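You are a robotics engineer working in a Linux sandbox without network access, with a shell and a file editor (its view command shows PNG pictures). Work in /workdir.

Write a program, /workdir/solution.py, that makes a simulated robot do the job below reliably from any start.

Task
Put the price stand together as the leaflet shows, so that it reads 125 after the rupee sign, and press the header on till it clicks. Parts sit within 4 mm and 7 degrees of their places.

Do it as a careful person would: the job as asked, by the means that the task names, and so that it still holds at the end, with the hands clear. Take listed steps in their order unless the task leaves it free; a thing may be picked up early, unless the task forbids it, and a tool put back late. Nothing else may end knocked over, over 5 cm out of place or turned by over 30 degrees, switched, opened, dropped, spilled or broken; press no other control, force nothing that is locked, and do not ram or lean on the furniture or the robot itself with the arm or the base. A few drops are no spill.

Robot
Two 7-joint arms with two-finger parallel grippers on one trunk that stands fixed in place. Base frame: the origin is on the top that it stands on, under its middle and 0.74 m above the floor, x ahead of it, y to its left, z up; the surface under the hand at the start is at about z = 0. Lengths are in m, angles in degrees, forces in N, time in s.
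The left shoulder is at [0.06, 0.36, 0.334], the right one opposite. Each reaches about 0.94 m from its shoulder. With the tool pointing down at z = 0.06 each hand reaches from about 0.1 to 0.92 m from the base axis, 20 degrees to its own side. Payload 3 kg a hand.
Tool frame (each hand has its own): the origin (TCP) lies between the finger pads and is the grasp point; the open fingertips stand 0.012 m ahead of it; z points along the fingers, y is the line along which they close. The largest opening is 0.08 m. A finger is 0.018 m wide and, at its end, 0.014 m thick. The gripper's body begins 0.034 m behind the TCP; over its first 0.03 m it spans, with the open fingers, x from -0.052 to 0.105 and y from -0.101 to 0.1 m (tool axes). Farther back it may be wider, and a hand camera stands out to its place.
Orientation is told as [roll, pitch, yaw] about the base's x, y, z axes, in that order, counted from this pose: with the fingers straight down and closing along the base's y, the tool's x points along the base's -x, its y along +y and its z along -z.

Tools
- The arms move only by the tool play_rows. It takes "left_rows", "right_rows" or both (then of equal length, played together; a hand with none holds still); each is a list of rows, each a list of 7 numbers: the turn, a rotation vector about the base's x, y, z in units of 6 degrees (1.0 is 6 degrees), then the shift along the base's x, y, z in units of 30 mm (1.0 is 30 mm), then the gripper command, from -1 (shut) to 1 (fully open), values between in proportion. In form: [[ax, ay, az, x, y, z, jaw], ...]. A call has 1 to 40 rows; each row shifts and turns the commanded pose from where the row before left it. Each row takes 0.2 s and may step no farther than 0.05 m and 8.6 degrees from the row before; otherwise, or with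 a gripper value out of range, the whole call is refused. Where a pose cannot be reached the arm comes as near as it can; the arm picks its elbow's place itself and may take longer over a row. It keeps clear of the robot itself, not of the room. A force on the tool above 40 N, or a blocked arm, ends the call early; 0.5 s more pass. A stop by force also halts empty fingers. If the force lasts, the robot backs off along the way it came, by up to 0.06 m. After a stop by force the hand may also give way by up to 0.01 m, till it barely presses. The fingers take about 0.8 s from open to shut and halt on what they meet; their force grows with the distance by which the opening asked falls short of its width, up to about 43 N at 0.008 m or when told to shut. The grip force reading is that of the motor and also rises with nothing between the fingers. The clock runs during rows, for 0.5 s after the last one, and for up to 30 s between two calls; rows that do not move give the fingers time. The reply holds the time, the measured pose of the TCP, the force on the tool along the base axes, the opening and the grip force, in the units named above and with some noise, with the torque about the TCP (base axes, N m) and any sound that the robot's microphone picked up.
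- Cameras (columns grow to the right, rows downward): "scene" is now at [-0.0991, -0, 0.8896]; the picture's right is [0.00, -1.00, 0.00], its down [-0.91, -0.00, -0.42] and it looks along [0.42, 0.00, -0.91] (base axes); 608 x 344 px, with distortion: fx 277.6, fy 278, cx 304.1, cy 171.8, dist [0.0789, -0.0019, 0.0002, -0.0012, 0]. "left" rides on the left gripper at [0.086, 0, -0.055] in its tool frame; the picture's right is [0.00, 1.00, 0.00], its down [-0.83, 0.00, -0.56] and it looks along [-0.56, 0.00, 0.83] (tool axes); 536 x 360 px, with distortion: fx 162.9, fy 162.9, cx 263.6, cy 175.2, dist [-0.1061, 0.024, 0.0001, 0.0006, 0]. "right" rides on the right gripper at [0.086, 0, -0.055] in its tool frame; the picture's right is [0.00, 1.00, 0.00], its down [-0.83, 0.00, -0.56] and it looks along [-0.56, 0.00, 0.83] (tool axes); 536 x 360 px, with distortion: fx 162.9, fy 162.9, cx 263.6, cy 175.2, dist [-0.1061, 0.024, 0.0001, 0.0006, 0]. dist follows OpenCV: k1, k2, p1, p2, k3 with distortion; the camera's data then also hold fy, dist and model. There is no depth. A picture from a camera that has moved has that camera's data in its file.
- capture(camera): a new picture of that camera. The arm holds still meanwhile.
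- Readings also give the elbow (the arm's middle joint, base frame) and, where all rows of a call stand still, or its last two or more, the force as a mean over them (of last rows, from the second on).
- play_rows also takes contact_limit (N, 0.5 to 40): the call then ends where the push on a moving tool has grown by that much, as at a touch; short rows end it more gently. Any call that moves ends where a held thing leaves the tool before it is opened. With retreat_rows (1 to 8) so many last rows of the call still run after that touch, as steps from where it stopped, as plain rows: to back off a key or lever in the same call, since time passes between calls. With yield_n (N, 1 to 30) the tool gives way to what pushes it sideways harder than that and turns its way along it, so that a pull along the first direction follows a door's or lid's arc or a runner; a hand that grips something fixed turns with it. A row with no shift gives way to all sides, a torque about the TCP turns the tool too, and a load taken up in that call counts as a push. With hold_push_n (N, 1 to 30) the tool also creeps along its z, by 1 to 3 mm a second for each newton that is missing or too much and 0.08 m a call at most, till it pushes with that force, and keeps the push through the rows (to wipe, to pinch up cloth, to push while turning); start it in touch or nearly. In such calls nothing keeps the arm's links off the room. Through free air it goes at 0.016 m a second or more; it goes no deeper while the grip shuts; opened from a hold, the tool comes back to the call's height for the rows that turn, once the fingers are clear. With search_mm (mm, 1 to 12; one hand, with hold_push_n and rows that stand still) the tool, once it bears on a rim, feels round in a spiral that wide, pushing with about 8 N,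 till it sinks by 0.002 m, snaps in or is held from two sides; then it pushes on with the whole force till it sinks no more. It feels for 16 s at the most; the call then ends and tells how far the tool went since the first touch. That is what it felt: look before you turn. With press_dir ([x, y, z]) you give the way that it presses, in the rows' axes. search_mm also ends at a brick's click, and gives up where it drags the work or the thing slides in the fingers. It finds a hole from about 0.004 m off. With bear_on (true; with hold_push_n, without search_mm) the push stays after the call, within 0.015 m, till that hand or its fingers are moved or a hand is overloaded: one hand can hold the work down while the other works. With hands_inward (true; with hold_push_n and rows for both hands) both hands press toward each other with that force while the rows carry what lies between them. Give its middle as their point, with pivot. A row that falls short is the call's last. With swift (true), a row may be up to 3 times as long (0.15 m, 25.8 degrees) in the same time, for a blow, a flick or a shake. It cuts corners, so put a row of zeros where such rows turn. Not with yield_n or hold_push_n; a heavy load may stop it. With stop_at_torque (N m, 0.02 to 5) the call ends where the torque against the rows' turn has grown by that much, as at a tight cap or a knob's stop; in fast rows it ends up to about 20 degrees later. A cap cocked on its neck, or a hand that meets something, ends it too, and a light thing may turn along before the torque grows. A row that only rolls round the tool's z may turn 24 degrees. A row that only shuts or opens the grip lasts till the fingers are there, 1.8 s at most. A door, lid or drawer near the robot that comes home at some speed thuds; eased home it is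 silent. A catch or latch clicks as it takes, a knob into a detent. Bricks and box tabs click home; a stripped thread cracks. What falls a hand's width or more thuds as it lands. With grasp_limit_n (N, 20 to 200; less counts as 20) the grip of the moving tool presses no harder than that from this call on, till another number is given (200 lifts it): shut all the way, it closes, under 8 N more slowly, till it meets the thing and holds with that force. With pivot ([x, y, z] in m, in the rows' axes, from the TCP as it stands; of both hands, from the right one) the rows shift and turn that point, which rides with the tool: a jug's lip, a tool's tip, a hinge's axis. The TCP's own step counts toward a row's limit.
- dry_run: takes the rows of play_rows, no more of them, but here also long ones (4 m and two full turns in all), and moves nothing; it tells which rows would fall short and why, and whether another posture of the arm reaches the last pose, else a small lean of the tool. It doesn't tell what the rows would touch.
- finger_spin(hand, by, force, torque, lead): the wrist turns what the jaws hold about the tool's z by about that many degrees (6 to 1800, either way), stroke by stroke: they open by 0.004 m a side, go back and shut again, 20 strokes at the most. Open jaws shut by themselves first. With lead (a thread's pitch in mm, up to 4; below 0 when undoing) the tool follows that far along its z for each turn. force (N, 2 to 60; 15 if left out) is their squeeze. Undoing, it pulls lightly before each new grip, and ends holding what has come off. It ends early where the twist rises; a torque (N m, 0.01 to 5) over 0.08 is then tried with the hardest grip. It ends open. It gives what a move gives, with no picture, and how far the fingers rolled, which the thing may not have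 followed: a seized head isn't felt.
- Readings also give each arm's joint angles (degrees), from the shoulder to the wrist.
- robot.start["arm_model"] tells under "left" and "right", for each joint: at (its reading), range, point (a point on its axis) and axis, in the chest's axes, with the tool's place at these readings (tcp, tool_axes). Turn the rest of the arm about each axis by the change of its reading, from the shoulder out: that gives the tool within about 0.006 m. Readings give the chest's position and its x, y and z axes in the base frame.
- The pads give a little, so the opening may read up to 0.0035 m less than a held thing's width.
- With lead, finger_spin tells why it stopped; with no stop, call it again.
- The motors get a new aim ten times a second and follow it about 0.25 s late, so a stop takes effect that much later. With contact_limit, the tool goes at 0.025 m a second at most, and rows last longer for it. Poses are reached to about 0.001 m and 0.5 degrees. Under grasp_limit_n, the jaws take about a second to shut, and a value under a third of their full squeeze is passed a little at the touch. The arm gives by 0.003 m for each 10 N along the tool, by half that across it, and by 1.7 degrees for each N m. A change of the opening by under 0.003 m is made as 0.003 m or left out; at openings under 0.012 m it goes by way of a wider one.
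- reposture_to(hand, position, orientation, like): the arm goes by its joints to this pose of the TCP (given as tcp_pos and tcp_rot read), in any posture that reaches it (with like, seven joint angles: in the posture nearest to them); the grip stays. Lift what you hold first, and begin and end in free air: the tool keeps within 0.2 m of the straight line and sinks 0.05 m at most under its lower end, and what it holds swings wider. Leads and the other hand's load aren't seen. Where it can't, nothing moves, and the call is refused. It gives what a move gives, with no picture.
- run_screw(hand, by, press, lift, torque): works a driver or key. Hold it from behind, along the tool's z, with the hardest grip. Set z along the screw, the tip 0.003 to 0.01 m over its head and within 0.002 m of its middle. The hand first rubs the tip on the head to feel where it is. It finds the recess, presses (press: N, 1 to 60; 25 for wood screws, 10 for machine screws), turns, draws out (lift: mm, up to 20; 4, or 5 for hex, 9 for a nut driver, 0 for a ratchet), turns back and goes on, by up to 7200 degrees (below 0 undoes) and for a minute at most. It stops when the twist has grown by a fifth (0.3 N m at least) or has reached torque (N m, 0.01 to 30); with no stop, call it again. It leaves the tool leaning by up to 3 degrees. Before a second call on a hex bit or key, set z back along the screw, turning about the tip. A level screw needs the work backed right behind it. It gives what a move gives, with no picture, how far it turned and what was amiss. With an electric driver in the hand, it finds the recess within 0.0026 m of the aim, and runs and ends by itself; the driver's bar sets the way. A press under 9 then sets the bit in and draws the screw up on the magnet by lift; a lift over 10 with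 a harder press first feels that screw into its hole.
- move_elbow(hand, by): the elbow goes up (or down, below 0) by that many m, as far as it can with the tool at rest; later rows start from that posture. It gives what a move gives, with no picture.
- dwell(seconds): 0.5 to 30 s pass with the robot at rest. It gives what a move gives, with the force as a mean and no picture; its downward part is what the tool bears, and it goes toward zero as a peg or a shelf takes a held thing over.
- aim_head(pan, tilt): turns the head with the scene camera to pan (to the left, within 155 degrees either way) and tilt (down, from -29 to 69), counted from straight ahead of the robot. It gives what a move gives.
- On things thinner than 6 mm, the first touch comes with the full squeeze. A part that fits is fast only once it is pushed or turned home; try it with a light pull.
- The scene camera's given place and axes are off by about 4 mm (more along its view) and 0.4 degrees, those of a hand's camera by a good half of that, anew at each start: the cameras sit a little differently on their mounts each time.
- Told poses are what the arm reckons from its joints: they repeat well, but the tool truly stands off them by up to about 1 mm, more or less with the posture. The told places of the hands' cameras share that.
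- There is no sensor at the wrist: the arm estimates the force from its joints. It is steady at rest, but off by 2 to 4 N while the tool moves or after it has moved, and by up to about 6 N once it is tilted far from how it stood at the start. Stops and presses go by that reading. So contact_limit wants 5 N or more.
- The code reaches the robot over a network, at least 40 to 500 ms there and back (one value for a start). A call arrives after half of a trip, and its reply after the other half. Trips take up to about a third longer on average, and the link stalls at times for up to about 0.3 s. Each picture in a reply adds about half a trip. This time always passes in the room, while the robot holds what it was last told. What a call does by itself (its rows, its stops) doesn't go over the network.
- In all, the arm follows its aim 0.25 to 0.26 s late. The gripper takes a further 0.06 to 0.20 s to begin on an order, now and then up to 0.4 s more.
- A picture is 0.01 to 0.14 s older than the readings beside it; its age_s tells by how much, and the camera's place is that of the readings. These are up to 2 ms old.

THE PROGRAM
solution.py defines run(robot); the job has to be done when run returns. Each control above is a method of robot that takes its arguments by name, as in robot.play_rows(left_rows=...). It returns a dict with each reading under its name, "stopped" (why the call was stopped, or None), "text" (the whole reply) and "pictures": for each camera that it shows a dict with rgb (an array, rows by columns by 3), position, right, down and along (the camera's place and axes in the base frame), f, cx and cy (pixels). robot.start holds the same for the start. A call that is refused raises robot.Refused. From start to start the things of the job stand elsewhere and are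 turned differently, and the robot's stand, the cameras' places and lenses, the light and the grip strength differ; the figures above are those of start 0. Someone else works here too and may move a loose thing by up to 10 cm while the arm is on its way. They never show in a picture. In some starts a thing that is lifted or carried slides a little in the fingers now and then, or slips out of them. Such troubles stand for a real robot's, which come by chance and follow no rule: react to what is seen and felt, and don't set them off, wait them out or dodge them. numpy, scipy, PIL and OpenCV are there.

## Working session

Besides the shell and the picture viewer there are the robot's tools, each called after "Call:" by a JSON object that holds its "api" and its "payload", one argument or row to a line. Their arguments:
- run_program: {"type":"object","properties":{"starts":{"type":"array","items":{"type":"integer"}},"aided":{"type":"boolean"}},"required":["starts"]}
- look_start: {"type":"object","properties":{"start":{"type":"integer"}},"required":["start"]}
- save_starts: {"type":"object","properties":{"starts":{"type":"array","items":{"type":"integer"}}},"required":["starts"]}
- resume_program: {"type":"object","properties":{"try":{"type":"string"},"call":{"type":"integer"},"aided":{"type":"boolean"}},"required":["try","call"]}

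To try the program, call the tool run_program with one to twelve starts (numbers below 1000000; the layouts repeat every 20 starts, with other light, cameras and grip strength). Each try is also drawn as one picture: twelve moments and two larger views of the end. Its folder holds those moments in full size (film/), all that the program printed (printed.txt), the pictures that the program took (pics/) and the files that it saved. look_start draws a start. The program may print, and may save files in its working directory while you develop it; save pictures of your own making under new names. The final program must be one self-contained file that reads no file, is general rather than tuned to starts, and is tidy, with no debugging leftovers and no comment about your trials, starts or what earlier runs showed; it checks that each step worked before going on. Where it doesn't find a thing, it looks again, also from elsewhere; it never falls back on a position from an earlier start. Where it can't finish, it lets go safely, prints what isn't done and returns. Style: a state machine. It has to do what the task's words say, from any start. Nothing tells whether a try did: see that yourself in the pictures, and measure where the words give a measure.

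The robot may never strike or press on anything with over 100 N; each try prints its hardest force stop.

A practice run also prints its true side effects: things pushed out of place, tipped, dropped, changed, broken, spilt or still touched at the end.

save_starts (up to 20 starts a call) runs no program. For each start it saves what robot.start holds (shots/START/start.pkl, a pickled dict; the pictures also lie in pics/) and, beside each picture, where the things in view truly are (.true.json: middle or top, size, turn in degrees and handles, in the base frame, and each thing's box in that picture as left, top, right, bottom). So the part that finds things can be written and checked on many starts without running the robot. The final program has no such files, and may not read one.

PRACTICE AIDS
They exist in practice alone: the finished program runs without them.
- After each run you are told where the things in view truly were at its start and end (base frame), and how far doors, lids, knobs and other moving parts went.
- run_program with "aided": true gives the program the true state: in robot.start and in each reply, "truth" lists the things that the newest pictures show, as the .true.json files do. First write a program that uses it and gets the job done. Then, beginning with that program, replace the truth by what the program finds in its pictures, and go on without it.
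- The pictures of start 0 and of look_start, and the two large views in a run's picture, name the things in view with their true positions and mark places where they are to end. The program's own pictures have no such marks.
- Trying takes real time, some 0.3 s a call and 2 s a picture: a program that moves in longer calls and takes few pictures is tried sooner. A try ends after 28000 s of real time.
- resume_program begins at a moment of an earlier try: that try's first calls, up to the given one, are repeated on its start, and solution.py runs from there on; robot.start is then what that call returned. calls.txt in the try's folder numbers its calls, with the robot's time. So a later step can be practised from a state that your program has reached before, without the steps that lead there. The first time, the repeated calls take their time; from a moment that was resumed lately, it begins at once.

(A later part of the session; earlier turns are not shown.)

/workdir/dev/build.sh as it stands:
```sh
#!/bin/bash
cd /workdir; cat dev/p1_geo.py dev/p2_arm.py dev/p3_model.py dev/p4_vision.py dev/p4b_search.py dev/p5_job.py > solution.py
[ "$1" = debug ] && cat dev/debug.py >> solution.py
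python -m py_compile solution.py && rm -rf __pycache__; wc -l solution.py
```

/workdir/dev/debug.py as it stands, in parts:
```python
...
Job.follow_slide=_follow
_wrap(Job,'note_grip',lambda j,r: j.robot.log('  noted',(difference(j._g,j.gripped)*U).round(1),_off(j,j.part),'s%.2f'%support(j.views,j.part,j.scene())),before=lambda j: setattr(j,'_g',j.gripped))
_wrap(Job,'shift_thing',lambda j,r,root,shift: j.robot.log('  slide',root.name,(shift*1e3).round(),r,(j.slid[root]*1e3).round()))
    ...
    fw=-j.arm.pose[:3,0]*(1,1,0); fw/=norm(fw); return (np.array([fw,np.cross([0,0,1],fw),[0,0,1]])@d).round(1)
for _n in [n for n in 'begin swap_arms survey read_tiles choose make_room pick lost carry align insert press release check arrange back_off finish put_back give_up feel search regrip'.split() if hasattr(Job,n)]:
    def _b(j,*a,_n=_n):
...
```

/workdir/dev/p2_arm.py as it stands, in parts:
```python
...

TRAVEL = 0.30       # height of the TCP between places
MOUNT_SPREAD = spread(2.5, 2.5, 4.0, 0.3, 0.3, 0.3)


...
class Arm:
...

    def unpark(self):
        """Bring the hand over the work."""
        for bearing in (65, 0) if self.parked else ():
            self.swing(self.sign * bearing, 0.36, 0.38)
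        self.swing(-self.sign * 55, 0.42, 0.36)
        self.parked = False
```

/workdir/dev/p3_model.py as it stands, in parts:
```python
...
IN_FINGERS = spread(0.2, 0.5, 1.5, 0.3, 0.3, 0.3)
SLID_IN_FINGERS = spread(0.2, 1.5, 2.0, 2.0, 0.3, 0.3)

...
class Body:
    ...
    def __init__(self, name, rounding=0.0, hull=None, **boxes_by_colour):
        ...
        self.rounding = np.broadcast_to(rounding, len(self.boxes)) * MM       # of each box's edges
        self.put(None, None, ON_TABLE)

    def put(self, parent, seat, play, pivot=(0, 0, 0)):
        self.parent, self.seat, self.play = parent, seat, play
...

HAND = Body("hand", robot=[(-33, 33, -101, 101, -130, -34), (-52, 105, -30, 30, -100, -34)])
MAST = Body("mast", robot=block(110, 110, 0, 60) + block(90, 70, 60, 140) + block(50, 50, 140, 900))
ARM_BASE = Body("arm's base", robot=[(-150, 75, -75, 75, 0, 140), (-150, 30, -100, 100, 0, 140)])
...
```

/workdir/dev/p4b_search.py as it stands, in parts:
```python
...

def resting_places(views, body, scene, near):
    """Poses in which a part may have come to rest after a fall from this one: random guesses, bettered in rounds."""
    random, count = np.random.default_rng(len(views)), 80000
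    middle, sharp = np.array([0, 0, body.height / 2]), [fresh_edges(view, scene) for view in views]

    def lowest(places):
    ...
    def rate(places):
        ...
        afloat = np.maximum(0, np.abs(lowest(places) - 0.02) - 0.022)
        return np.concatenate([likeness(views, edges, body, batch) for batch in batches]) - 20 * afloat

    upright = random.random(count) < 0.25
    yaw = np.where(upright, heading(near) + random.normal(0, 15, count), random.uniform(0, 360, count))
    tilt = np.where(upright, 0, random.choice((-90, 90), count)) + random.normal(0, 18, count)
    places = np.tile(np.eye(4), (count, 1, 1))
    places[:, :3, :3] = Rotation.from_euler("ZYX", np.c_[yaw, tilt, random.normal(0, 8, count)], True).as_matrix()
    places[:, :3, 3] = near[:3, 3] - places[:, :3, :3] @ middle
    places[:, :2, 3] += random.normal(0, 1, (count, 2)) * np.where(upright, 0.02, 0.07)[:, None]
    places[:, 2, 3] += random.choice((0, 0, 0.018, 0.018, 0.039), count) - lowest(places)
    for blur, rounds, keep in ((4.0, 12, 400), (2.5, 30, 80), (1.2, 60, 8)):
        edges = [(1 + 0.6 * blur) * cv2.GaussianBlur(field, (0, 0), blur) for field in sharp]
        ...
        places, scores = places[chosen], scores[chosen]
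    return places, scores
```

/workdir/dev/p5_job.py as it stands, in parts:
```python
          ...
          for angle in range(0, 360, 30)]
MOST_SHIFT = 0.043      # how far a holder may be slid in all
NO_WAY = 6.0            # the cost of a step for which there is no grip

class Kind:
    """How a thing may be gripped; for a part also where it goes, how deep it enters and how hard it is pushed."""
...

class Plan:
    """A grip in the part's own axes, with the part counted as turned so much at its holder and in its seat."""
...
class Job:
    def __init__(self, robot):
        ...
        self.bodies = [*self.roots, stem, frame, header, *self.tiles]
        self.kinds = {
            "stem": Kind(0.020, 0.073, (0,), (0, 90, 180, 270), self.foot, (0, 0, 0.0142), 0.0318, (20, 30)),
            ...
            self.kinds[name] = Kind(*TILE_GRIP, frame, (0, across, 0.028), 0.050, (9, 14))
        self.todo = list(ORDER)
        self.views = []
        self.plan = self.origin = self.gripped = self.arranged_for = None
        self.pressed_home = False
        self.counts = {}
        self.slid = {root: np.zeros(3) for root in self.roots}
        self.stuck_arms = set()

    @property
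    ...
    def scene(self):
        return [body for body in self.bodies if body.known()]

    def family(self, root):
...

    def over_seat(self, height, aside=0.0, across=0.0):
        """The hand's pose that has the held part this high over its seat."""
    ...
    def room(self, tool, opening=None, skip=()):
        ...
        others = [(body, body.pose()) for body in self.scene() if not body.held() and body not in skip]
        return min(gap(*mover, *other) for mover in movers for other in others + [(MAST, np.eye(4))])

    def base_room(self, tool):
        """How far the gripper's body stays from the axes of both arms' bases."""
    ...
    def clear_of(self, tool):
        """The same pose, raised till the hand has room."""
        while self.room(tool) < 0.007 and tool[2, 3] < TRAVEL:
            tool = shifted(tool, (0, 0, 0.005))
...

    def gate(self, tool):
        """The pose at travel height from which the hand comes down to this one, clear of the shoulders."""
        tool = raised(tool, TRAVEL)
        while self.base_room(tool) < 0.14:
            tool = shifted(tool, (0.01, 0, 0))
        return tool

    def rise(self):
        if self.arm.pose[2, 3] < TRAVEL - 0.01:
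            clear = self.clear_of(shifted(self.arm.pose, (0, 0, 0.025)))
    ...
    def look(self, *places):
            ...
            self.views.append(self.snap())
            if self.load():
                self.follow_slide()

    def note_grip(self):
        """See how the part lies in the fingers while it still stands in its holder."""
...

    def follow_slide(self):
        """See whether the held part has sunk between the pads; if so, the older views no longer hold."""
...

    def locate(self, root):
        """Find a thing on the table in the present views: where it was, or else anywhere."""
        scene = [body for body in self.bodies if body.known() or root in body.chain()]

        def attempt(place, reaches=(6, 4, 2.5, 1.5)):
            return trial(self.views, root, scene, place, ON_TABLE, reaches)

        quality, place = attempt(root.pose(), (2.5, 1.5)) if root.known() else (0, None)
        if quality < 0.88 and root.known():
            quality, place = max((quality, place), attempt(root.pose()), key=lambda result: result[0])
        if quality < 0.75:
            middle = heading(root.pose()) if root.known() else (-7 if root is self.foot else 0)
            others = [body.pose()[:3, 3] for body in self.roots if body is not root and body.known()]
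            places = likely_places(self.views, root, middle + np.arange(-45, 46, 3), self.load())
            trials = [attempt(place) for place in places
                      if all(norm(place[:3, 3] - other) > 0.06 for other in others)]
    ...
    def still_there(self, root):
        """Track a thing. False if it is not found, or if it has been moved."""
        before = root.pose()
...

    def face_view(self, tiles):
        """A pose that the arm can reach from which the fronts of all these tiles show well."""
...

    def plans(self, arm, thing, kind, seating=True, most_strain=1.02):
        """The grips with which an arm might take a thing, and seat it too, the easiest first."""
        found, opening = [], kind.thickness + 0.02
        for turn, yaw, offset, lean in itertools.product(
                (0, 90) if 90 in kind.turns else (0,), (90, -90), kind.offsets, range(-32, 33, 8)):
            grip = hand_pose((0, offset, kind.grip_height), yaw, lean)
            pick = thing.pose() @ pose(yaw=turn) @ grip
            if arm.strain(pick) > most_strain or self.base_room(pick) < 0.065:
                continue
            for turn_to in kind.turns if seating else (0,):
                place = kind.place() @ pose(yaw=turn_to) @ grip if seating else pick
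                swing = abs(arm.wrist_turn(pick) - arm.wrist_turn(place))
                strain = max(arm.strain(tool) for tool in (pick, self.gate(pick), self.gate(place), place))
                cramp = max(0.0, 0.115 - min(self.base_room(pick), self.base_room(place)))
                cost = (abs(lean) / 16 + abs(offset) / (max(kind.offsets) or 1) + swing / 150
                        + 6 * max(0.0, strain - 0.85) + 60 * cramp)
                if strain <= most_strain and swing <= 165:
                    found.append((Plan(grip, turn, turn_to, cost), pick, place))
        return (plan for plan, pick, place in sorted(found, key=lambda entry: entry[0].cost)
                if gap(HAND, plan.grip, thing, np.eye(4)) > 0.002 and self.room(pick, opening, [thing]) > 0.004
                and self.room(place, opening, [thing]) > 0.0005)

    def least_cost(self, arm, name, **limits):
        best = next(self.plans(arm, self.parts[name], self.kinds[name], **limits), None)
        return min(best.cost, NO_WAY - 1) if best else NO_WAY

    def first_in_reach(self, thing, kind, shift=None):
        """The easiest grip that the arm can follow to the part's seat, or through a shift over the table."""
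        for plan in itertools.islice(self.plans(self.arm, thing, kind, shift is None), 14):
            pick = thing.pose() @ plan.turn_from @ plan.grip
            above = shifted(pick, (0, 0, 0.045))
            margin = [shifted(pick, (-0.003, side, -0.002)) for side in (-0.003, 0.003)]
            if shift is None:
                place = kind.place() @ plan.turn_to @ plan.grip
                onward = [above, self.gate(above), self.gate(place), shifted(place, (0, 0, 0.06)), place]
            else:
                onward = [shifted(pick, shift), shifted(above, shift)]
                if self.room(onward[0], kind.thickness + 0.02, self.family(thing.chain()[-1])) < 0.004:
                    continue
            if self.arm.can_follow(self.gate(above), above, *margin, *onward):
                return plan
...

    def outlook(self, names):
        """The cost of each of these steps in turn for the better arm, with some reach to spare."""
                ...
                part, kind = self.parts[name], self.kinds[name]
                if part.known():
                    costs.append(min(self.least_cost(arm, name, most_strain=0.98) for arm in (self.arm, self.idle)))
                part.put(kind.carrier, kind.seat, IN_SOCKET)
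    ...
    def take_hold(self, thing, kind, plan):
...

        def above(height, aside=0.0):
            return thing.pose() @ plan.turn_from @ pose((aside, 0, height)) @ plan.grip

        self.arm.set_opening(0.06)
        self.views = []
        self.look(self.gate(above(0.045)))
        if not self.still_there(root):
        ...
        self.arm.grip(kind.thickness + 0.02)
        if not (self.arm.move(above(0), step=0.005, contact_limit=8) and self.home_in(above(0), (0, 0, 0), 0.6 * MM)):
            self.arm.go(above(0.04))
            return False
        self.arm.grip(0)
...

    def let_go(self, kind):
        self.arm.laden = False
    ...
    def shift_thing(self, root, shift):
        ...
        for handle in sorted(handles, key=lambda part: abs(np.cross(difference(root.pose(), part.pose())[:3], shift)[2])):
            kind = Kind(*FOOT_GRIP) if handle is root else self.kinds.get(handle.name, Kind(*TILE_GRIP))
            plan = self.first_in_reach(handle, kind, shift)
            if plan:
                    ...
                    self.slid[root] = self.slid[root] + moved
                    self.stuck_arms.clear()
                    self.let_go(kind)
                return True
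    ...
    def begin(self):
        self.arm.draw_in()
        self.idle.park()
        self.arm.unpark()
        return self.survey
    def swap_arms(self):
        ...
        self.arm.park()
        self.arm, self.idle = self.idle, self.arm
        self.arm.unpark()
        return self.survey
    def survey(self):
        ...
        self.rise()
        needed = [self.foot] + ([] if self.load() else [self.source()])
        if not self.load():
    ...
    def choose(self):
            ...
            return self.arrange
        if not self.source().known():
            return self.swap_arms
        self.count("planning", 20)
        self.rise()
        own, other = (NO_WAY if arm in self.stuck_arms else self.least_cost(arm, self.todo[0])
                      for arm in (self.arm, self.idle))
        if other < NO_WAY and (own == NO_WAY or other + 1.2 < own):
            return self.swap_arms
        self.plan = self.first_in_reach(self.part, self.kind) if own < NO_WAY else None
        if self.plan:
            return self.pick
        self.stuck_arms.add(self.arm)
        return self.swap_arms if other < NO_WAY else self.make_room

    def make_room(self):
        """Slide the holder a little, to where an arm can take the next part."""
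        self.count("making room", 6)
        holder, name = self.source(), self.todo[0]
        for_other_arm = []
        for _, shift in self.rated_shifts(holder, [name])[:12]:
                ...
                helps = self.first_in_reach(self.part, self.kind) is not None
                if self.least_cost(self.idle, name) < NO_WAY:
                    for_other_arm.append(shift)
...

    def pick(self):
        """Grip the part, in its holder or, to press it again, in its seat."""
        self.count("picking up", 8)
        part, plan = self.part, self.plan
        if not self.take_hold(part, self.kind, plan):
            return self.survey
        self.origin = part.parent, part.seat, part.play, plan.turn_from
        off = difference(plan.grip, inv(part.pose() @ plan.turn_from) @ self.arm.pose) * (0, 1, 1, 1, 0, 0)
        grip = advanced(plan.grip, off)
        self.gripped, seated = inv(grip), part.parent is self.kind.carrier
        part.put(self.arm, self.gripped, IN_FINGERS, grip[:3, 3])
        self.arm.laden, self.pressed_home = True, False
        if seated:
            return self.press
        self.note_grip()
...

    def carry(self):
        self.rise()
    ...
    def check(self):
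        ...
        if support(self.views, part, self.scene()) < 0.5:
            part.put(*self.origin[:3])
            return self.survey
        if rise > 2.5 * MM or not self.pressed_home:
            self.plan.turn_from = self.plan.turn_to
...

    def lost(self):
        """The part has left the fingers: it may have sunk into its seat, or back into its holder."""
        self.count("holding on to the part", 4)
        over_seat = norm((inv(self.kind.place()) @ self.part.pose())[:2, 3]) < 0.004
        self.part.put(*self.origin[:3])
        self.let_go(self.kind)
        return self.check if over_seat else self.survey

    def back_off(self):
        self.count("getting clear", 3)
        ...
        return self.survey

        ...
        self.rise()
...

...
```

View /tmp/a.png

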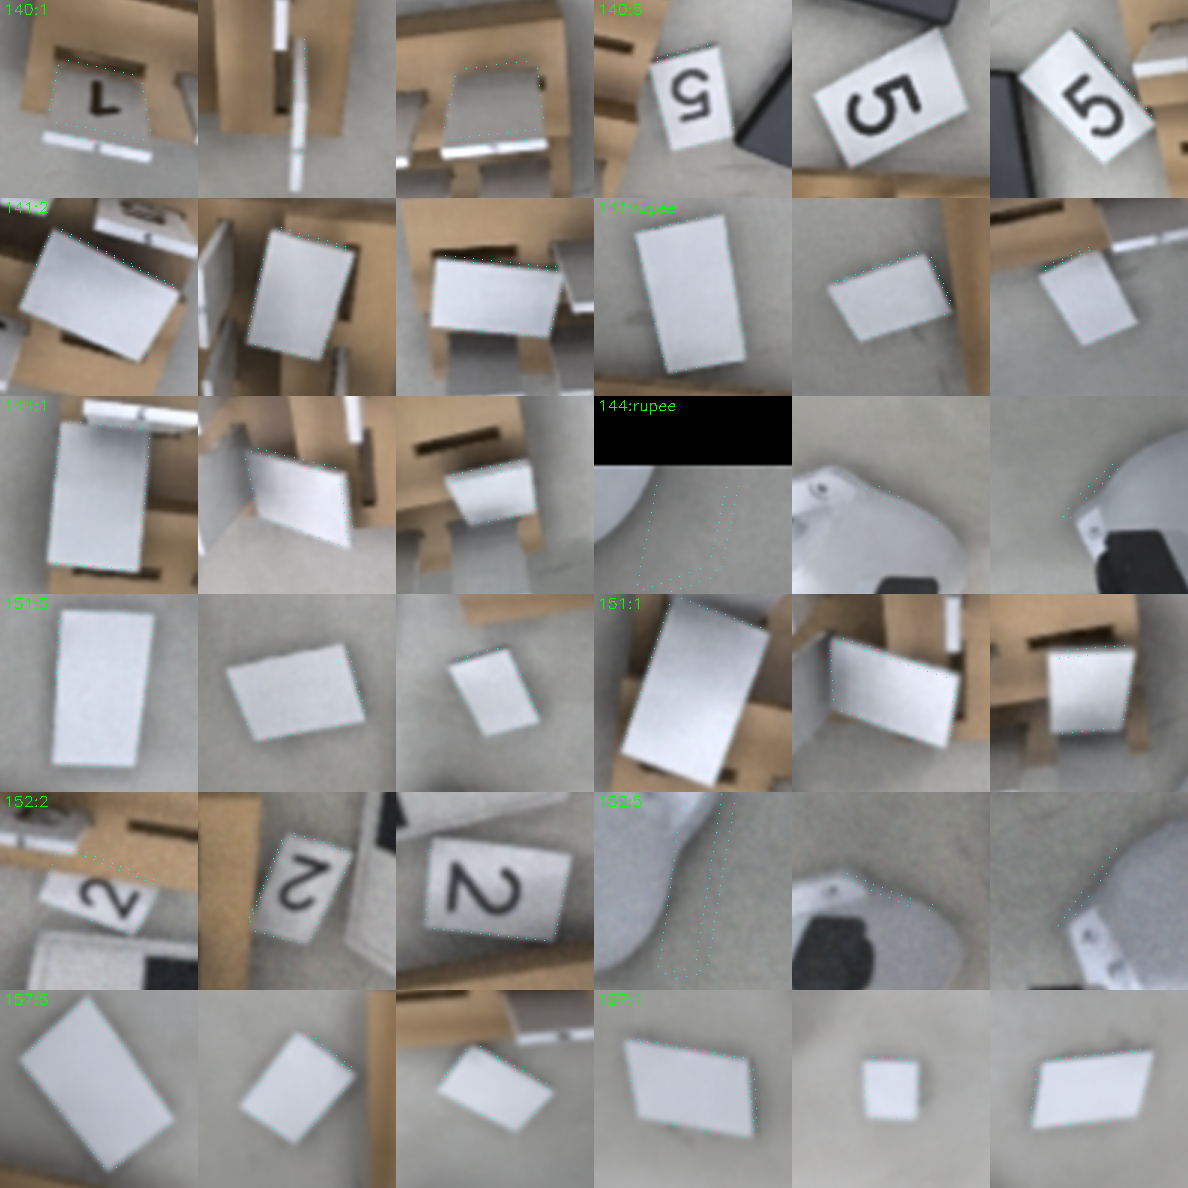

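```bash
cd /workdir; mkdir -p dev_024 && cp dev/p*.py dev_024/; python - <<'E'
exec(open('/workdir/dev/sub.py').read())
# ---- geometry
sub('p1_geo.py','''    return np.degrees(np.arctan2(matrix[1, 0], matrix[0, 0]))
''','''    """The turn about the vertical that is left when the tilt is taken out."""
    return np.degrees(np.arctan2(matrix[1, 0] - matrix[0, 1], matrix[0, 0] + matrix[1, 1]))


def tilt(tool):
    """How far the fingers are from pointing down."""
    return np.degrees(np.arccos(np.clip(-tool[2, 2], -1, 1)))
''')
# ---- arm
sub('p2_arm.py','''TRAVEL = 0.30       # height of the TCP between places
''','''TRAVEL = 0.30       # height of the TCP between places
OFFER = 0.36        # height at which one hand holds a part out to the other
''')
between('p2_arm.py','    def unpark(self):',None,'''    def unpark(self):
        for bearing in (65, 0) if self.parked else ():
            self.swing(self.sign * bearing, 0.36, 0.38)
        self.parked = False

    def reach_in(self):
        """Bring the hand over the work."""
        self.unpark()
        self.swing(-self.sign * 55, 0.42, 0.36)

    def offering(self, grip):
        """For a part with this grip on its side: a pose ahead of the shoulder, and one that holds it out upright."""
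        across = -90 * self.sign - np.degrees(np.arctan2(grip[1, 2], grip[0, 2]))
        turn = pose(yaw=across) @ shifted(grip, -grip[:3, 3])
        return (pose((0.42, 0.36 * self.sign, OFFER + 0.02), roll=90 * self.sign) @ turn,
                shifted(turn, (0.38, 0.06 * self.sign, OFFER)))


''')
# ---- model
sub('p3_model.py','''SLID_IN_FINGERS = spread''','''GRIPPED_ASTRAY = spread(0.3, 2.0, 2.0, 2.0, 0.5, 0.5)
SLID_IN_FINGERS = spread''')
sub('p3_model.py','''HAND = Body("hand", robot=[(-33, 33, -101, 101, -130, -34), (-52, 105, -30, 30, -100, -34)])
''','''def make_hand():
    return Body("hand", robot=[(-33, 33, -101, 101, -130, -34), (-52, 105, -30, 30, -100, -34)])


HAND = make_hand()
TABLE_TOP = Body("table", table=block(4000, 4000, -100, 0))
''')
sub('p3_model.py','''        self.put(None, None, ON_TABLE)

    def put(''','''        self.middle = pose((0, 0, self.height / 2))
        self.put(None, None, ON_TABLE)

    def put(''')
# ---- search
sub('p4b_search.py','''def resting_places(views, body, scene, near):
    """Poses in which a part may have come to rest after a fall from this one: random guesses, bettered in rounds."""
    random, count = np.random.default_rng(len(views)), 80000
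    middle, sharp = np.array([0, 0, body.height / 2]), [fresh_edges(view, scene) for view in views]
''','''def resting_places(views, body, scene, near, scatter):
    """Poses in which a part may have come to rest after a fall from this one: random guesses, bettered in rounds."""
    random, count = np.random.default_rng(round(scatter / MM)), 80000
    middle, sharp = body.middle[:3, 3], [fresh_edges(view, scene) for view in views]
''')
sub('p4b_search.py','''        return np.concatenate([likeness(views, edges, body, batch) for batch in batches]) - 20 * afloat
''','''        to_base = norm(np.abs((places @ body.middle)[:, :2, 3]) - np.abs(views[0].arm.shoulder[:2]), axis=1)
        return (np.concatenate([likeness(views, edges, body, batch) for batch in batches])
                - 20 * afloat - 20 * np.maximum(0, 0.12 - to_base))
''')
sub('p4b_search.py','''np.where(upright, 0.02, 0.07)[:, None]''','''np.where(upright, scatter / 3, scatter)[:, None]''')
sub('p4b_search.py','''    tilt = np.where(upright, 0''','''    pitch = np.where(upright, 0''')
sub('p4b_search.py','''np.c_[yaw, tilt, random''','''np.c_[yaw, pitch, random''')
sub('p4b_search.py','''(1.2, 60, 8))''','''(1.2, 60, 12))''')
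sub('p4b_search.py','''    return places, scores
''','''    return places, scores


def find_fallen(views, body, scene, near, scatter):
    """Where a part lies that fell from this pose, and which way round; None if the views do not show it."""
    others = [thing for thing in scene if thing.parent is not None]
    sign = np.array([name == body.name for name in SIGNS])

    def settle(place):
        return trial(views, body, scene + [body], place, ASTRAY, (3, 2, 1.5, 1.5))

    def apart(place):
        return all(gap(body, place, other, other.pose()) > -0.005 for other in others)

    def lettering(place):
        body.put(None, place, ASTRAY)
        return max(0.0, read_sign(views, body, scene + [body]) @ sign - 0.6) if sign.any() else 0.0

    def unlikeness(place):
        return norm(place[:3, 3] - near[:3, 3] * (1, 1, 0)) - 0.005 * np.trace(place[:3, :3].T @ near[:3, :3])

    body.put(None, None, ASTRAY, body.middle[:3, 3])
    guesses, scores = resting_places(views, body, scene, near, scatter)
    fits = [(*settle(guess), score) for guess, score in zip(guesses, scores)]
    quality, place, _ = max(fits, key=lambda entry: entry[0] + entry[2] + apart(entry[1]))
    if quality < 0.6:
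        return None
    flips = pose(), pose(yaw=180), pose(pitch=180), pose(roll=180)
    ways = [settle(way) for way in sorted((place @ body.middle @ flip @ inv(body.middle) for flip in flips),
                                          key=unlikeness)]
    with unchanged([body]):
        merits = np.array([quality + lettering(way) for quality, way in ways])
    return ways[np.argmax(merits > merits.max() - 0.05)][1]


''')
E
python - <<'E'
exec(open('/workdir/dev/sub.py').read())
f='p5_job.py'
between(f,'class Kind:','class Plan:','''LEANS = range(-32, 33, 8)


def top_grips(height, offsets):
    """Grips from above across a thing's depth, in its own axes, each with its cost."""
    return [(hand_pose((0, offset, height), yaw, lean), abs(offset) / (max(offsets) or 1))
            for yaw, offset, lean in itertools.product((90, -90), offsets, LEANS)]


def side_grips(heights, tips):
    """Grips across a lying part's width, with the fingertips so far past its middle; the first are the best."""
    return [(pose(yaw=yaw) @ hand_pose((tip - 0.012, 0, height), 0, 90 + lean),
             abs(lean) / 32 + 50 * abs(height - heights[0]) + 150 * (tips[0] - tip))
            for yaw, height, tip, lean in itertools.product((0, 180), heights, tips, LEANS)]


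def rail_grips():
    """Grips across the height of the lying header's rail, near an end, with the camera beyond that end."""
    return [(pose(yaw=yaw) @ hand_pose((-0.0155, end * along, 0.0127), 0, 90) @ pose(yaw=90 * end), 0.07 - along)
            for yaw, end, along in itertools.product((0, 180), (1, -1), (0.07, 0.055))]


class Kind:
    """How a thing may be gripped; for a part also where it goes, how deep it enters and how hard it is pushed."""

    def __init__(self, thickness, grips, turns=(0,), carrier=None, seat=(0, 0, 0), depth=0.0, pushes=()):
        self.thickness, self.grips, self.turns = thickness, grips, turns
        self.carrier, self.seat, self.depth, self.pushes = carrier, pose(seat), depth, pushes

    def place(self):
        return self.carrier.pose() @ self.seat


TILE_GRIPS = top_grips(0.066, (0, 0.008, -0.008))
FOOT = Kind(0.0336, top_grips(0.038, (0,)), (0, 90))
LYING = {"stem": Kind(0.020, side_grips((0.03, 0.02, 0.04), (0.004, 0.0, -0.004)), (0, 90)),
         "frame": Kind(0.030, side_grips((0.008, 0.004), (0.006, 0.0, -0.006))),
         "header": Kind(0.0253, rail_grips()),
         **dict.fromkeys(POCKETS, Kind(0.0437, side_grips((0.022, 0.012, 0.032), (0.005, 0.0005, -0.0015))))}


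''')
between(f,'        self.kinds = {','        self.todo = list','''        self.homes = {body: (body.parent, body.seat, body.play) for body in self.bodies}
        self.kinds = {
            "stem": Kind(0.020, top_grips(0.073, (0,)), (0, 90, 180, 270), self.foot, (0, 0, 0.0142), 0.0318, (20, 30)),
            "frame": Kind(0.014, top_grips(0.068, (0, 0.0482, -0.0482)), (0,), stem, (0, 0, 0.0648), 0.0202, (20, 30)),
            "header": Kind(0.004, top_grips(0.050, (0, 0.02, -0.02, 0.04, -0.04)), (0, 180), frame, (0, 0, 0.078),
                           0.020, (25, 32, 39))}
        for name, across in POCKETS.items():
            self.kinds[name] = Kind(0.005, TILE_GRIPS, (0,), frame, (0, across, 0.028), 0.050, (9, 14))
''')
sub(f,'''        self.plan = self.origin = self.gripped = self.arranged_for = None
''','''        self.plan = self.gripped = self.arranged_for = self.last_seen = self.taken_up = None
        self.other_hand = []        # its shapes, while it holds a part out
''')
sub(f,'''        self.stuck_arms = set()
''','''        self.dead_ends = set()      # (arm, kind) for which no grip was in reach
''')
sub(f,'''        return [body for body in self.bodies if body.known()]
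''','''        return [body for body in self.bodies if body.known()] + self.other_hand
''')
sub(f,'''    def over_seat(self''','''    def astray(self):
        return self.source() not in self.roots

    def travel(self):
        return OFFER + 0.16 if self.other_hand else TRAVEL

    def over_seat(self''')
sub(f,'''others + [(MAST, np.eye(4))])

    def base_room''','''others + [(MAST, pose()), (TABLE_TOP, pose())])

    def base_room''')
sub(f,'''and tool[2, 3] < TRAVEL:''','''and tool[2, 3] < self.travel():''')
sub(f,'''        tool = raised(tool, TRAVEL)
        while self.base_room(tool) < 0.14:
            tool = shifted(tool, (0.01, 0, 0))
        return tool
''','''        return self.off_shoulders(raised(tool, self.travel()))
''')
sub(f,'''    def gate(self, tool):''','''    def off_shoulders(self, tool):
        while self.base_room(tool) < 0.14:
            tool = shifted(tool, (0.01, 0, 0))
        return tool

    def gate(self, tool):''')
sub(f,'''< TRAVEL - 0.01:''','''< self.travel() - 0.01:''')
between(f,'    def note_grip(self):','    def follow_slide','''    def note_grip(self, play):
        """See how the part lies in the fingers before it is lifted."""
        part = self.part
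        self.views, part.play = [self.snap()], play
        fit(self.views, [part], self.scene(), (6, 4, 2.5, 1.5))
        self.gripped = part.in_parent()
        part.put(self.arm, self.gripped, IN_FINGERS, part.pivot[:3, 3])

''')
between(f,'    def locate(self, root):','        if quality < 0.75:','''    def locate(self, root):
        """Find a thing in the present views: where it was, or else, if it stands on the table, anywhere."""
        scene = [body for body in self.bodies if body.known() or root in body.chain()] + self.other_hand

        def attempt(place, reaches=(6, 4, 2.5, 1.5)):
            return trial(self.views, root, scene, place, root.play, reaches)

        quality, place = attempt(root.pose(), (2.5, 1.5)) if root.known() else (0, None)
        if quality < 0.88 and root.known():
            quality, place = max((quality, place), attempt(root.pose()), key=lambda result: result[0])
        if root not in self.roots:
            if quality >= 0.55:
                root.put(None, place, ASTRAY, root.middle[:3, 3])
            return quality >= 0.55
''')
sub(f,'''    def face_view(self, tiles):''','''    def circle(self, at):
        """Poses all round a point that the arm can hold, with the camera turned toward it."""
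        yaws = [self.arm.bearing(at) + self.arm.sign * turn for turn in (70, 20, -30, -80, -130)]
        tools = [pose((*at[:2], 0), yaw) @ hand_pose((-0.03, 0, 0.22), 0) for yaw in yaws]
        tools = [self.clear_of(self.off_shoulders(tool)) for tool in tools]
        return [tool for tool in tools if self.arm.strain(tool) < 1]

    def face_view(self, tiles):''')
between(f,'    def plans(self','    def outlook(self','''    def plans(self, arm, thing, kind, seating=True, most_strain=1.02):
        """The grips with which an arm might take a thing, and seat it too, the easiest first."""
        found, opening, lying = [], kind.thickness + 0.02, kind in LYING.values()
        seating = seating and not lying
        for turn, (grip, grip_cost) in itertools.product((0, 90) if 90 in kind.turns else (0,), kind.grips):
            pick = thing.pose() @ pose(yaw=turn) @ grip
            if tilt(pick) > 45 or arm.strain(pick) > most_strain or self.base_room(pick) < 0.065:
                continue
            for turn_to in kind.turns if seating else (0,):
                place = kind.place() @ pose(yaw=turn_to) @ grip if seating else pick
                swing = abs(arm.wrist_turn(pick) - arm.wrist_turn(place))
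                strain = max(arm.strain(tool) for tool in (pick, self.gate(pick), self.gate(place), place))
                cramp = max(0.0, 0.115 - min(self.base_room(pick), self.base_room(place)))
                cost = (grip_cost + max(tilt(pick), tilt(place)) / 16 + swing / 150
                        + 6 * max(0.0, strain - 0.85) + 60 * cramp)
                if strain <= most_strain and swing <= 165:
                    found.append((Plan(grip, turn, turn_to, cost), pick, place))
        return (plan for plan, pick, place in sorted(found, key=lambda entry: entry[0].cost)
                if gap(HAND, plan.grip, thing, pose()) > 0.002 and gap(make_fingers(opening), plan.grip, thing, pose()) > 0
                and self.room(pick, opening, [thing]) > (0.0005 if lying else 0.004)
                and self.room(place, opening, [thing] + self.other_hand) > 0.0005)

    def least_cost(self, arm, thing, kind, **limits):
        best = next(self.plans(arm, thing, kind, **limits), None)
        return min(best.cost, NO_WAY - 1) if best else NO_WAY

    def first_in_reach(self, thing, kind, shift=None):
        """The easiest grip that the arm can follow through a shift, to the other hand or to the part's seat."""
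        for plan in itertools.islice(self.plans(self.arm, thing, kind, shift is None), 14):
            pick = thing.pose() @ plan.turn_from @ plan.grip
            above = shifted(pick, (0, 0, 0.045))
            margin = [shifted(pick, (-0.003, side, -0.002)) for side in (-0.003, 0.003)]
            if shift is not None:
                onward = [shifted(pick, shift), shifted(above, shift)]
                if self.room(onward[0], kind.thickness + 0.02, self.family(thing.chain()[-1])) < 0.004:
                    continue
            elif kind in LYING.values():
                onward = [above, self.gate(above), *self.arm.offering(plan.grip)]
            else:
                place = kind.place() @ plan.turn_to @ plan.grip
                onward = [above, self.gate(above), self.gate(place), shifted(place, (0, 0, 0.06)), place]
            if self.arm.can_follow(self.gate(above), above, *margin, *onward):
                return plan
        return None

''')
sub(f,'''                    costs.append(min(self.least_cost(arm, name, most_strain=0.98) for arm in (self.arm, self.idle)))''',
'''                    costs.append(min(self.least_cost(arm, part, kind, most_strain=0.98)
                                     for arm in (self.arm, self.idle)))''')
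sub(f,'''                if part.known():
                    costs.append''','''                if part.known() and part.parent is not None:
                    costs.append''')
between(f,'        def above(height, aside=0.0):','        self.arm.set_opening(0.06)','''        def above(height, aside=0.0):
            tool = thing.pose() @ plan.turn_from @ plan.grip
            up = np.cross(tool[:3, 1], np.cross((0, 0, 1), tool[:3, 1]))
            return shifted(tool, height * up / norm(up) + aside * tool[:3, 1])

''')
sub(f,'''        self.arm.set_opening(0.06)
        self.views = []
        self.look(self.gate(above(0.045)))''','''        self.arm.set_opening(max(0.06, kind.thickness + 0.026))
        self.views = []
        self.look(self.gate(above(0.045)))''')
sub(f,'''        if not (self.arm.move(above(0), step=0.005, contact_limit=8) and self.home_in(above(0), (0, 0, 0), 0.6 * MM)):
            self.arm.go(above(0.04))
''','''        if kind in LYING.values():      # on till the fingertips touch what the part lies on
            self.arm.move(above(0.005), step=0.005, contact_limit=8) and self.arm.move(above(-0.004), step=0.001, contact_limit=6)
            down = self.arm.pose[2, 3] < above(0.0035)[2, 3]
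        else:
            down = self.arm.move(above(0), step=0.005, contact_limit=8) and self.home_in(above(0), (0, 0, 0), 0.6 * MM)
        if not down:
            self.arm.go(above(0.04))
''')
sub(f,'''    def let_go(self, kind):''','''    def count_as_held(self):
        """The pads have centred the part between them; along them it lies as it was seen."""
        seen = inv(self.part.pose() @ self.plan.turn_from @ self.plan.grip) @ self.arm.pose
        grip = self.plan.grip @ nudge(difference(pose(), seen) * (1, 0, 1, 0, 1, 0))
        self.gripped = inv(grip)
        self.part.put(self.arm, self.gripped, IN_FINGERS, grip[:3, 3])
        self.arm.laden, self.pressed_home = True, False

    def let_go(self, kind):''')
sub(f,'''            kind = Kind(*FOOT_GRIP) if handle is root else self.kinds.get(handle.name, Kind(*TILE_GRIP))
''','''            kind = FOOT if handle is root else self.kinds["1" if handle in self.tiles else handle.name]
''')
sub(f,'''                    self.stuck_arms.clear()
                    self.let_go''','''                    self.dead_ends.clear()
                    self.let_go''')
sub(f,'''        self.idle.park()
        self.arm.unpark()''','''        self.idle.park()
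        self.arm.reach_in()''')
sub(f,'''        self.arm, self.idle = self.idle, self.arm
        self.arm.unpark()''','''        self.arm, self.idle = self.idle, self.arm
        self.arm.reach_in()''')
sub(f,'''([] if self.load() else [self.source()])''','''([] if self.load() or self.astray() else [self.source()])''')
between(f,'        if not self.source().known():','    def make_room','''        if not self.source().known():
            return self.search if self.astray() else self.swap_arms
        self.count("planning", 24)
        self.rise()
        ways = [(self.kind, self.pick)] + [(LYING[self.todo[0]], self.take_up)] * self.astray()
        for kind, state in ways:
            own, other = (NO_WAY if (arm, kind) in self.dead_ends else self.least_cost(arm, self.part, kind)
                          for arm in (self.arm, self.idle))
            if other < NO_WAY and (own == NO_WAY or other + 1.2 < own):
                return self.swap_arms
            self.plan = self.first_in_reach(self.part, kind) if own < NO_WAY else None
            if self.plan:
                return state
            self.dead_ends.add((self.arm, kind))
            if other < NO_WAY:
                return self.swap_arms
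        return self.search if self.astray() else self.make_room

''')
sub(f,'''self.least_cost(self.idle, name) < NO_WAY''','''self.least_cost(self.idle, self.part, self.kind) < NO_WAY''')
between(f,'    def pick(self):','    def carry(self):','''    def pick(self):
        """Grip the part from above: in its holder, where it has landed or, to press it again, in its seat."""
        attempt, astray = self.count("picking up", 8), self.astray()
        seated = self.part.parent is self.kind.carrier
        if not self.take_hold(self.part, self.kind, self.plan):
            return self.search if astray or (attempt % 2 == 0 and not seated) else self.survey
        self.count_as_held()
        if seated:
            return self.press
        self.note_grip(GRIPPED_ASTRAY if astray else JUST_GRIPPED)
        self.arm.go(shifted(self.arm.pose, (0, 0, 0.025)), step=0.005)
        return self.carry

''')
sub(f,'''            part.put(*self.origin[:3])
            return self.survey
''','''            return self.search
''')
sub(f,'''        self.stuck_arms.clear()
        return self.choose if''','''        self.dead_ends.clear()
        return self.choose if''')
between(f,'    def lost(self):','    def give_up(self):','''    def lost(self):
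        """The part has left the fingers: it may have sunk into its seat, or else it has fallen."""
        self.count("holding on to the part", 4)
        place = self.part.pose()
        self.part.put(None, place, ASTRAY)
        self.let_go(self.kind)
        return self.check if norm((inv(self.kind.place()) @ place)[:2, 3]) < 0.004 else self.search

    def search(self):
        """Look all round for a part that has fallen or is not where it should be."""
        attempt, part = self.count("finding the part", 8), self.part
        if part.known():
            self.last_seen = part.pose()
        part.put(None, None, ASTRAY)
        self.dead_ends.clear()
        self.arm.set_opening(0.08)
        self.rise()
        scatter, aside = SEARCHES[(attempt - 1) % len(SEARCHES)]
        tools = self.circle(self.last_seen[:3, 3] + aside)
        if len(tools) < 3:
            return self.swap_arms
        self.views = []
        self.look(self.gate(tools[0]), *tools)
        self.rise()
        for root in self.roots:
            if root.known() and norm(difference(root.pose(), self.last_seen)[:2]) < 0.2:
                self.track(root)
        part.put(*self.homes[part])
        if not part.known() or trial(self.views, part, self.scene(), part.seat, part.play, (2, 1.5))[0] < 0.8:
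            part.put(None, None, ASTRAY)
            place = find_fallen(self.views, part, self.scene(), self.last_seen, scatter)
            part.put(None, place, ASTRAY, part.middle[:3, 3])
        return self.choose

    def take_up(self):
        """Grip the lying part from the side and hold it out, upright, to the other hand."""
        self.count("taking up the fallen part", 6)
        if not self.take_hold(self.part, LYING[self.todo[0]], self.plan):
            return self.search
        self.count_as_held()
        self.taken_up = self.arm.pose, self.plan.grip, self.gripped
        self.arm.go(shifted(self.arm.pose, (0, 0, 0.025)), step=0.005)
        self.rise()
        self.arm.draw_in()
        self.arm.go(*self.arm.offering(self.plan.grip))
        self.part.put(None, self.part.pose(), ASTRAY, self.part.middle[:3, 3])
        self.other_hand = [make_hand(), make_fingers(self.arm.width)]
        for shape in self.other_hand:
            shape.put(None, self.arm.pose, ASTRAY)
        self.arm, self.idle = self.idle, self.arm
        self.arm.unpark()
        self.rise()
        return self.take_over

    def take_over(self):
        """Take the part from the other hand. A tile that lay on its face may turn out to be upside down."""
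        part, (picked_at, grip, gripped) = self.part, self.taken_up
        if part in self.tiles and grip[0, 2] < 0:
            scores = self.signs_on([part])
            if scores is not None and scores[0, list(SIGNS).index(part.name)] < 0.6:
                self.taken_up = picked_at, grip, gripped @ part.middle @ pose(roll=180) @ inv(part.middle)
                return self.lay_back
        self.plan = self.first_in_reach(part, self.kind)
        if not (self.plan and any(self.take_hold(part, self.kind, self.plan) for _ in range(2))):
            return self.lay_back
        self.count_as_held()
        self.idle.laden, self.other_hand = False, []
        self.idle.grip(self.idle.width + 0.02)
        self.idle.go(self.idle.pose @ pose((0, 0, -0.06)), step=0.015)
        self.idle.go(self.idle.offering(grip)[0])
        self.idle.park()
        self.note_grip(GRIPPED_ASTRAY)
        return self.carry

    def lay_back(self):
        """The hand that holds the part out lays it down where it took it."""
        picked_at, grip, gripped = self.taken_up
        self.rise()
        self.arm.park()
        self.arm, self.idle, self.other_hand = self.idle, self.arm, []
        self.part.put(self.arm, gripped, IN_FINGERS)
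        self.arm.go(self.arm.offering(grip)[0], self.gate(picked_at), shifted(picked_at, (0, 0, 0.025)))
        self.arm.move(picked_at, step=0.003, contact_limit=6)
        self.part.put(None, self.part.pose(), ASTRAY, self.part.middle[:3, 3])
        self.let_go(LYING[self.todo[0]])
        return self.choose

    def back_off(self):
        self.count("getting clear", 3)
        self.arm.move(shifted(self.arm.pose, (0, 0, 0.03)), step=0.01)
        return self.lay_back if self.other_hand else self.survey

    def put_back(self):
        """Stand the held part back in its holder."""
        holder, seat, play = self.homes[self.part]
        tools = [holder.pose() @ seat @ self.plan.turn_from @ pose((*aim, 0)) @ inv(self.part.in_parent())
                 for aim in AIMS[:9]]
        self.rise()
        self.arm.go(self.gate(tools[0]))
        for tool in tools:
            self.arm.go(shifted(tool, (0, 0, 0.03)))
            self.arm.move(shifted(tool, (0, 0, -0.003)), step=0.003, contact_limit=6)
            if self.arm.pose[2, 3] < tool[2, 3] + 0.003:
                break
        self.part.put(holder, seat, play)
        self.let_go(self.kind)
        return self.survey

''')
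sub(f,'''        if self.load():
            self.put_back()
''','''        if self.other_hand:
            self.lay_back()
        elif self.load():
            self.put_back()
''')
sub(f,'''MOST_SHIFT = 0.043 ''','''# Searches in turn: how far a fallen part is thought to have got, and where the hand circles, from where it fell.
SEARCHES = [(0.07, (0, 0, 0)), (0.035, (0.02, 0.02, 0)), (0.14, (0, -0.1, 0)), (0.15, (0, 0.1, 0))]
MOST_SHIFT = 0.043 ''')
sub('debug.py',"feel search regrip'","search take_up take_over lay_back'")
sub('debug.py',"_wrap(Job,'note_grip',lambda j,r:","_wrap(Job,'note_grip',lambda j,r,p:")
sub('debug.py',"before=lambda j: setattr(j,'_g',j.gripped))","before=lambda j,p: setattr(j,'_g',j.gripped))")
E
dev/build.sh debug; cat dev/layouts.py | head -40
```

```text
1765 solution.py
"""best plan per part and arm in every layout, without the robot"""
import sys,json,glob,pickle
exec(''.join(open(f'/workdir/dev/{f}.py').read() for f in('p1_geo','p2_arm','p3_model','p4_vision','p4b_search','p5_job')))
class R: pass
def job_for(s):
    t={}
    for f in glob.glob(f'/workdir/shots/{s}/**/*.true.json',recursive=True):
        x=json.load(open(f)); t.update({y['name']:y for y in (x['things'] if isinstance(x,dict) else x)})
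    t.setdefault('parts holder',dict(centre=[.212,.2],yaw=-90)); t.setdefault('tile holder',dict(centre=[.275,-.2],yaw=-90))
    r=R(); r.start=pickle.load(open(f'/workdir/shots/{s}/start.pkl','rb')); j=Job(r)
    for b,n in((j.foot,'price stand foot'),(j.board,'parts holder'),(j.rack,'tile holder')):
        h=t[n]['yaw']+90; b.put(None,pose((*t[n]['centre'][:2],0),wrap(h+7,90)-7 if b is j.foot else h),ON_TABLE)
    for tile,n in zip(j.tiles,['5','rupee','7','2','3','1']): tile.name=n; j.parts[n]=tile
    return j
if __name__=='__main__':
  import time; np.set_printoptions(precision=1,suppress=True)
  for s in sys.argv[1:]:
    s,*d=s.split(','); j=job_for(int(s)); t=time.time()
    if d: j.foot.seat=shifted(j.foot.seat,(float(d[0])/1e3,float(d[1])/1e3,0))
    c=j.outlook(ORDER); print(s,d,c,end=' ')
    if c.max()==NO_WAY:
        for costs,sh in j.rated_shifts(j.foot,ORDER):
            if (costs==NO_WAY).sum()<(c==NO_WAY).sum(): print('->',(sh*1e3).round(),costs,end=' '); break
    print('%.0fs'%(time.time()-t),flush=True)
```

```bash
cd /workdir; cat > dev/stray2.py <<'E'
"""offline: find each dropped part, then list the grips"""
import sys,os; flt=sys.argv[1:]; __name__='m'
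exec(open('/workdir/dev/stray.py').read())
class R: pass
r=R(); r.start=pickle.load(open('/workdir/shots/0/start.pkl','rb'))
cache=pickle.load(open('/tmp/found.pkl','rb')) if os.path.exists('/tmp/found.pkl') else {}
def show(p): return p and 'c%.1f %s'%(p.cost,(p.grip[:3,3]*1e3).round())
for tag,d,views,scene,earlier in cases(flt):
    j=Job(r); views[0].arm.shoulder=j.arm.shoulder; name=d['name']
    for tile,n in zip(j.tiles,['5','rupee','7','2','3','1']): tile.name=n; j.parts[n]=tile
    for b in j.bodies:
        P=d['scene'].get(b.name)
        if b in j.roots: b.put(None,P,ON_TABLE)
        else: b.put(None if P is None else j.board,None if P is None else inv(d['scene']['parts holder'])@P,IN_HOLDER)
    j.todo=[name]; part=j.part; near=pose(d['at'],heading(d['home']))@pose((0,0,-0.066)); t=time.time()
    if tag not in cache:
        for scatter,_ in SEARCHES[:2]:
            P=find_fallen(views,part,j.scene()+earlier,near,scatter)
            if P is not None: break
        cache[tag]=P; pickle.dump(cache,open('/tmp/found.pkl','wb'))
    P=cache[tag]
    if P is None: print(tag,'not found'); continue
    part.put(None,P,ASTRAY); c=carry(P,[0,0,part.height/2]); tr=d['truth'][NAMES[name]]
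    print('%-11s'%tag,(c*1e3).round(),(c-tr['centre'])*1e3,'t%d/%d up%d'%(np.degrees(np.arccos(P[2,2])),tr['tilt'],-P[2,0]>0),end=' ')
    earlier.append(make(name)); earlier[-1].put(None,P,ASTRAY)
    for n in ORDER[:ORDER.index(name)]: j.parts[n].put(j.kinds[n].carrier,j.kinds[n].seat,IN_SOCKET)
    for arm,other in((j.arm,j.idle),(j.idle,j.arm)):
        part.put(None,P,ASTRAY); j.other_hand=[]
        a=next(j.plans(arm,part,j.kind),None); b=next(j.plans(arm,part,LYING[name]),None); c=None
        if b:
            T=arm.offering(b.grip)[1]; part.put(None,T@inv(b.grip),ASTRAY); j.other_hand=[make_hand(),make_fingers(LYING[name].thickness)]
            for s in j.other_hand: s.put(None,T,ASTRAY)
            c=next(j.plans(other,part,j.kind),None)
        print('|',arm.side[0].upper(),'top',show(a),'side',show(b),'take',show(c),end=' ')
    print('%.0fs'%(time.time()-t),flush=True)
E
rm -f /tmp/found.pkl; timeout 570 python dev/stray2.py | sed 's/None/-/g; s/  */ /g; s/\. / /g;s/\.\]/]/g'
```

```text
140:1 [ 298 -289 74] [ 0.5 -0.1 -0.4] t0/0 up1 | L top c0.2 [ 0 0 66] side - take - | R top - side - take - 5s
140:5 [296 -83 1] [ 0.6 -0.2 -2.2] t89/90 up1 | L top - side - take - | R top - side - take - 5s
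140:stem [176 267 23] [ 0.8 1.6 -1 ] t109/110 up0 | L top - side - take - | R top - side c4.9 [12 -0 20] take c0.1 [ 0 0 73] 5s
140:frame [400 304 25] [0.6 1.3 0.4] t108/108 up1 | L top - side c0.9 [-6 0 8] take c0.4 [ 0 0 68] | R top - side c1.7 [-6 0 8] take c0.7 [ 0 0 68] 16s
140:header [310 278 31] [ 0.2 1.4 -0 ] t78/80 up1 | L top - side - take - | R top - side - take - 11s
141:2 [ 326 -107 40] [ 0.1 0.7 -1.6] t89/90 up0 | L top - side - take - | R top - side - take - 5s
141:rupee [ 200 -183 1] [-0.5 1 -1.8] t89/90 up0 | L top - side c1.0 [14 -0 22] take c1.0 [ 0 0 66] | R top - side - take - 5s
141:stem [254 321 51] [-0.2 -1.6 -1.3] t17/16 up0 | L top - side - take - | R top c0.9 [ 0 0 73] side - take - 5s
141:frame [396 334 57] [-0.5 -1 0.3] t0/0 up0 | L top c0.4 [ 0 0 68] side - take - | R top c1.1 [ 0 0 68] side - take - 12s
141:header [355 333 37] [-0.7 -1.4 0 ] t72/72 up1 | L top - side - take - | R top - side c1.1 [-16 -70 13] take c0.3 [ 0 0 50] 11s
144:1 [ 321 -281 38] [-0.2 0.8 -0.3] t125/125 up0 | L top - side c1.9 [12 -0 22] take c0.5 [ 0 0 66] | R top - side - take - 6s
144:rupee [ 328 -274 38] [ 8.1 -0.3 -5.1] t81/125 up1 | L top - side c2.1 [-14 0 12] take c0.7 [ 0 0 66] | R top - side - take - 10s
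144:stem [225 295 23] [-1.1 0.2 -1.1] t110/111 up0 | L top - side - take - | R top - side c1.6 [12 -0 30] take c0.2 [ 0 0 73] 5s
144:header [355 300 36] [-1.1 -0.1 0.2] t73/73 up1 | L top - side - take - | R top - side c1.0 [-16 -70 13] take c0.4 [ 0 0 50] 10s
144:frame [463 343 16] [-1 -0.5 0.1] t89/90 up1 | L top - side c2.1 [-18 0 8] take c0.7 [ 0 0 68] | R top - side - take - 17s
151:5 [137 -94 1] [-1.1 0.1 -1.6] t90/90 up0 | L top - side c2.2 [14 -0 32] take - | R top - side - take - 6s
151:1 [ 238 -282 41] [-0.7 -0.5 -0.1] t108/108 up0 | L top - side c3.1 [14 -0 22] take c1.0 [ 0 0 66] | R top - side - take - 6s
151:stem [174 242 23] [-0.5 -0.3 -1.4] t110/111 up0 | L top - side - take - | R top - side - take - 6s
151:frame [416 281 14] [ 0 -0.4 -0.3] t94/95 up1 | L top - side c2.1 [-18 0 8] take c0.2 [ 0 0 68] | R top - side c2.1 [-18 0 8] take c0.9 [ 0 0 68] 17s
151:header [302 277 31] [ 0.3 0 -0.4] t80/80 up1 | L top - side - take - | R top - side c0.6 [-16 -70 13] take c0.3 [ 0 0 50] 10s
152:2 [ 384 -185 2] [-0.3 -1.1 -1.2] t89/90 up1 | L top - side - take - | R top - side - take - 6s
152:5 [ 248 -140 48] [-0.1 -0.9 -0.2] t15/15 up0 | L top c0.7 [ 0 0 66] side - take - | R top c3.8 [ 0 8 66] side - take - 11s
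152:stem [173 230 22] [-1.4 0.5 -1.6] t108/109 up0 | L top - side - take - | R top - side - take - 6s
152:frame [404 253 24] [-1.1 0.2 -0 ] t108/109 up1 | L top - side c0.9 [-6 0 8] take c0.3 [ 0 0 68] | R top - side c0.9 [-6 0 8] take c0.8 [ 0 0 68] 17s
152:header [306 264 31] [-0.8 0.1 0.3] t80/80 up1 | L top - side - take - | R top - side c0.6 [-16 -55 13] take c0.9 [ 0 20 50] 10s
157:5 [ 185 -120 2] [-0.7 0.4 -1 ] t89/90 up0 | L top - side c1.2 [12 -0 32] take c0.5 [ 0 0 66] | R top - side - take - 6s
157:1 [ 281 -424 2] [-0.8 0.4 -0.7] t90/90 up1 | L top - side c2.9 [-14 0 22] take c0.6 [ 0 0 66] | R top - side - take - 5s
157:stem [259 321 52] [-1 -0.7 -0.1] t16/17 up0 | L top - side - take - | R top c2.0 [ 0 0 73] side - take - 4s
157:frame [470 288 12] [-1.2 -0.3 0 ] t96/98 up1 | L top - side c0.3 [-6 0 8] take c0.6 [ 0 0 68] | R top - side c0.9 [-6 0 8] take c0.5 [ 0 0 68] 14s
157:header [358 298 31] [-2 -0.6 -0.3] t79/80 up1 | L top - side - take - | R top - side c0.7 [-16 -70 13] take c0.5 [ 0 0 50] 10s
```

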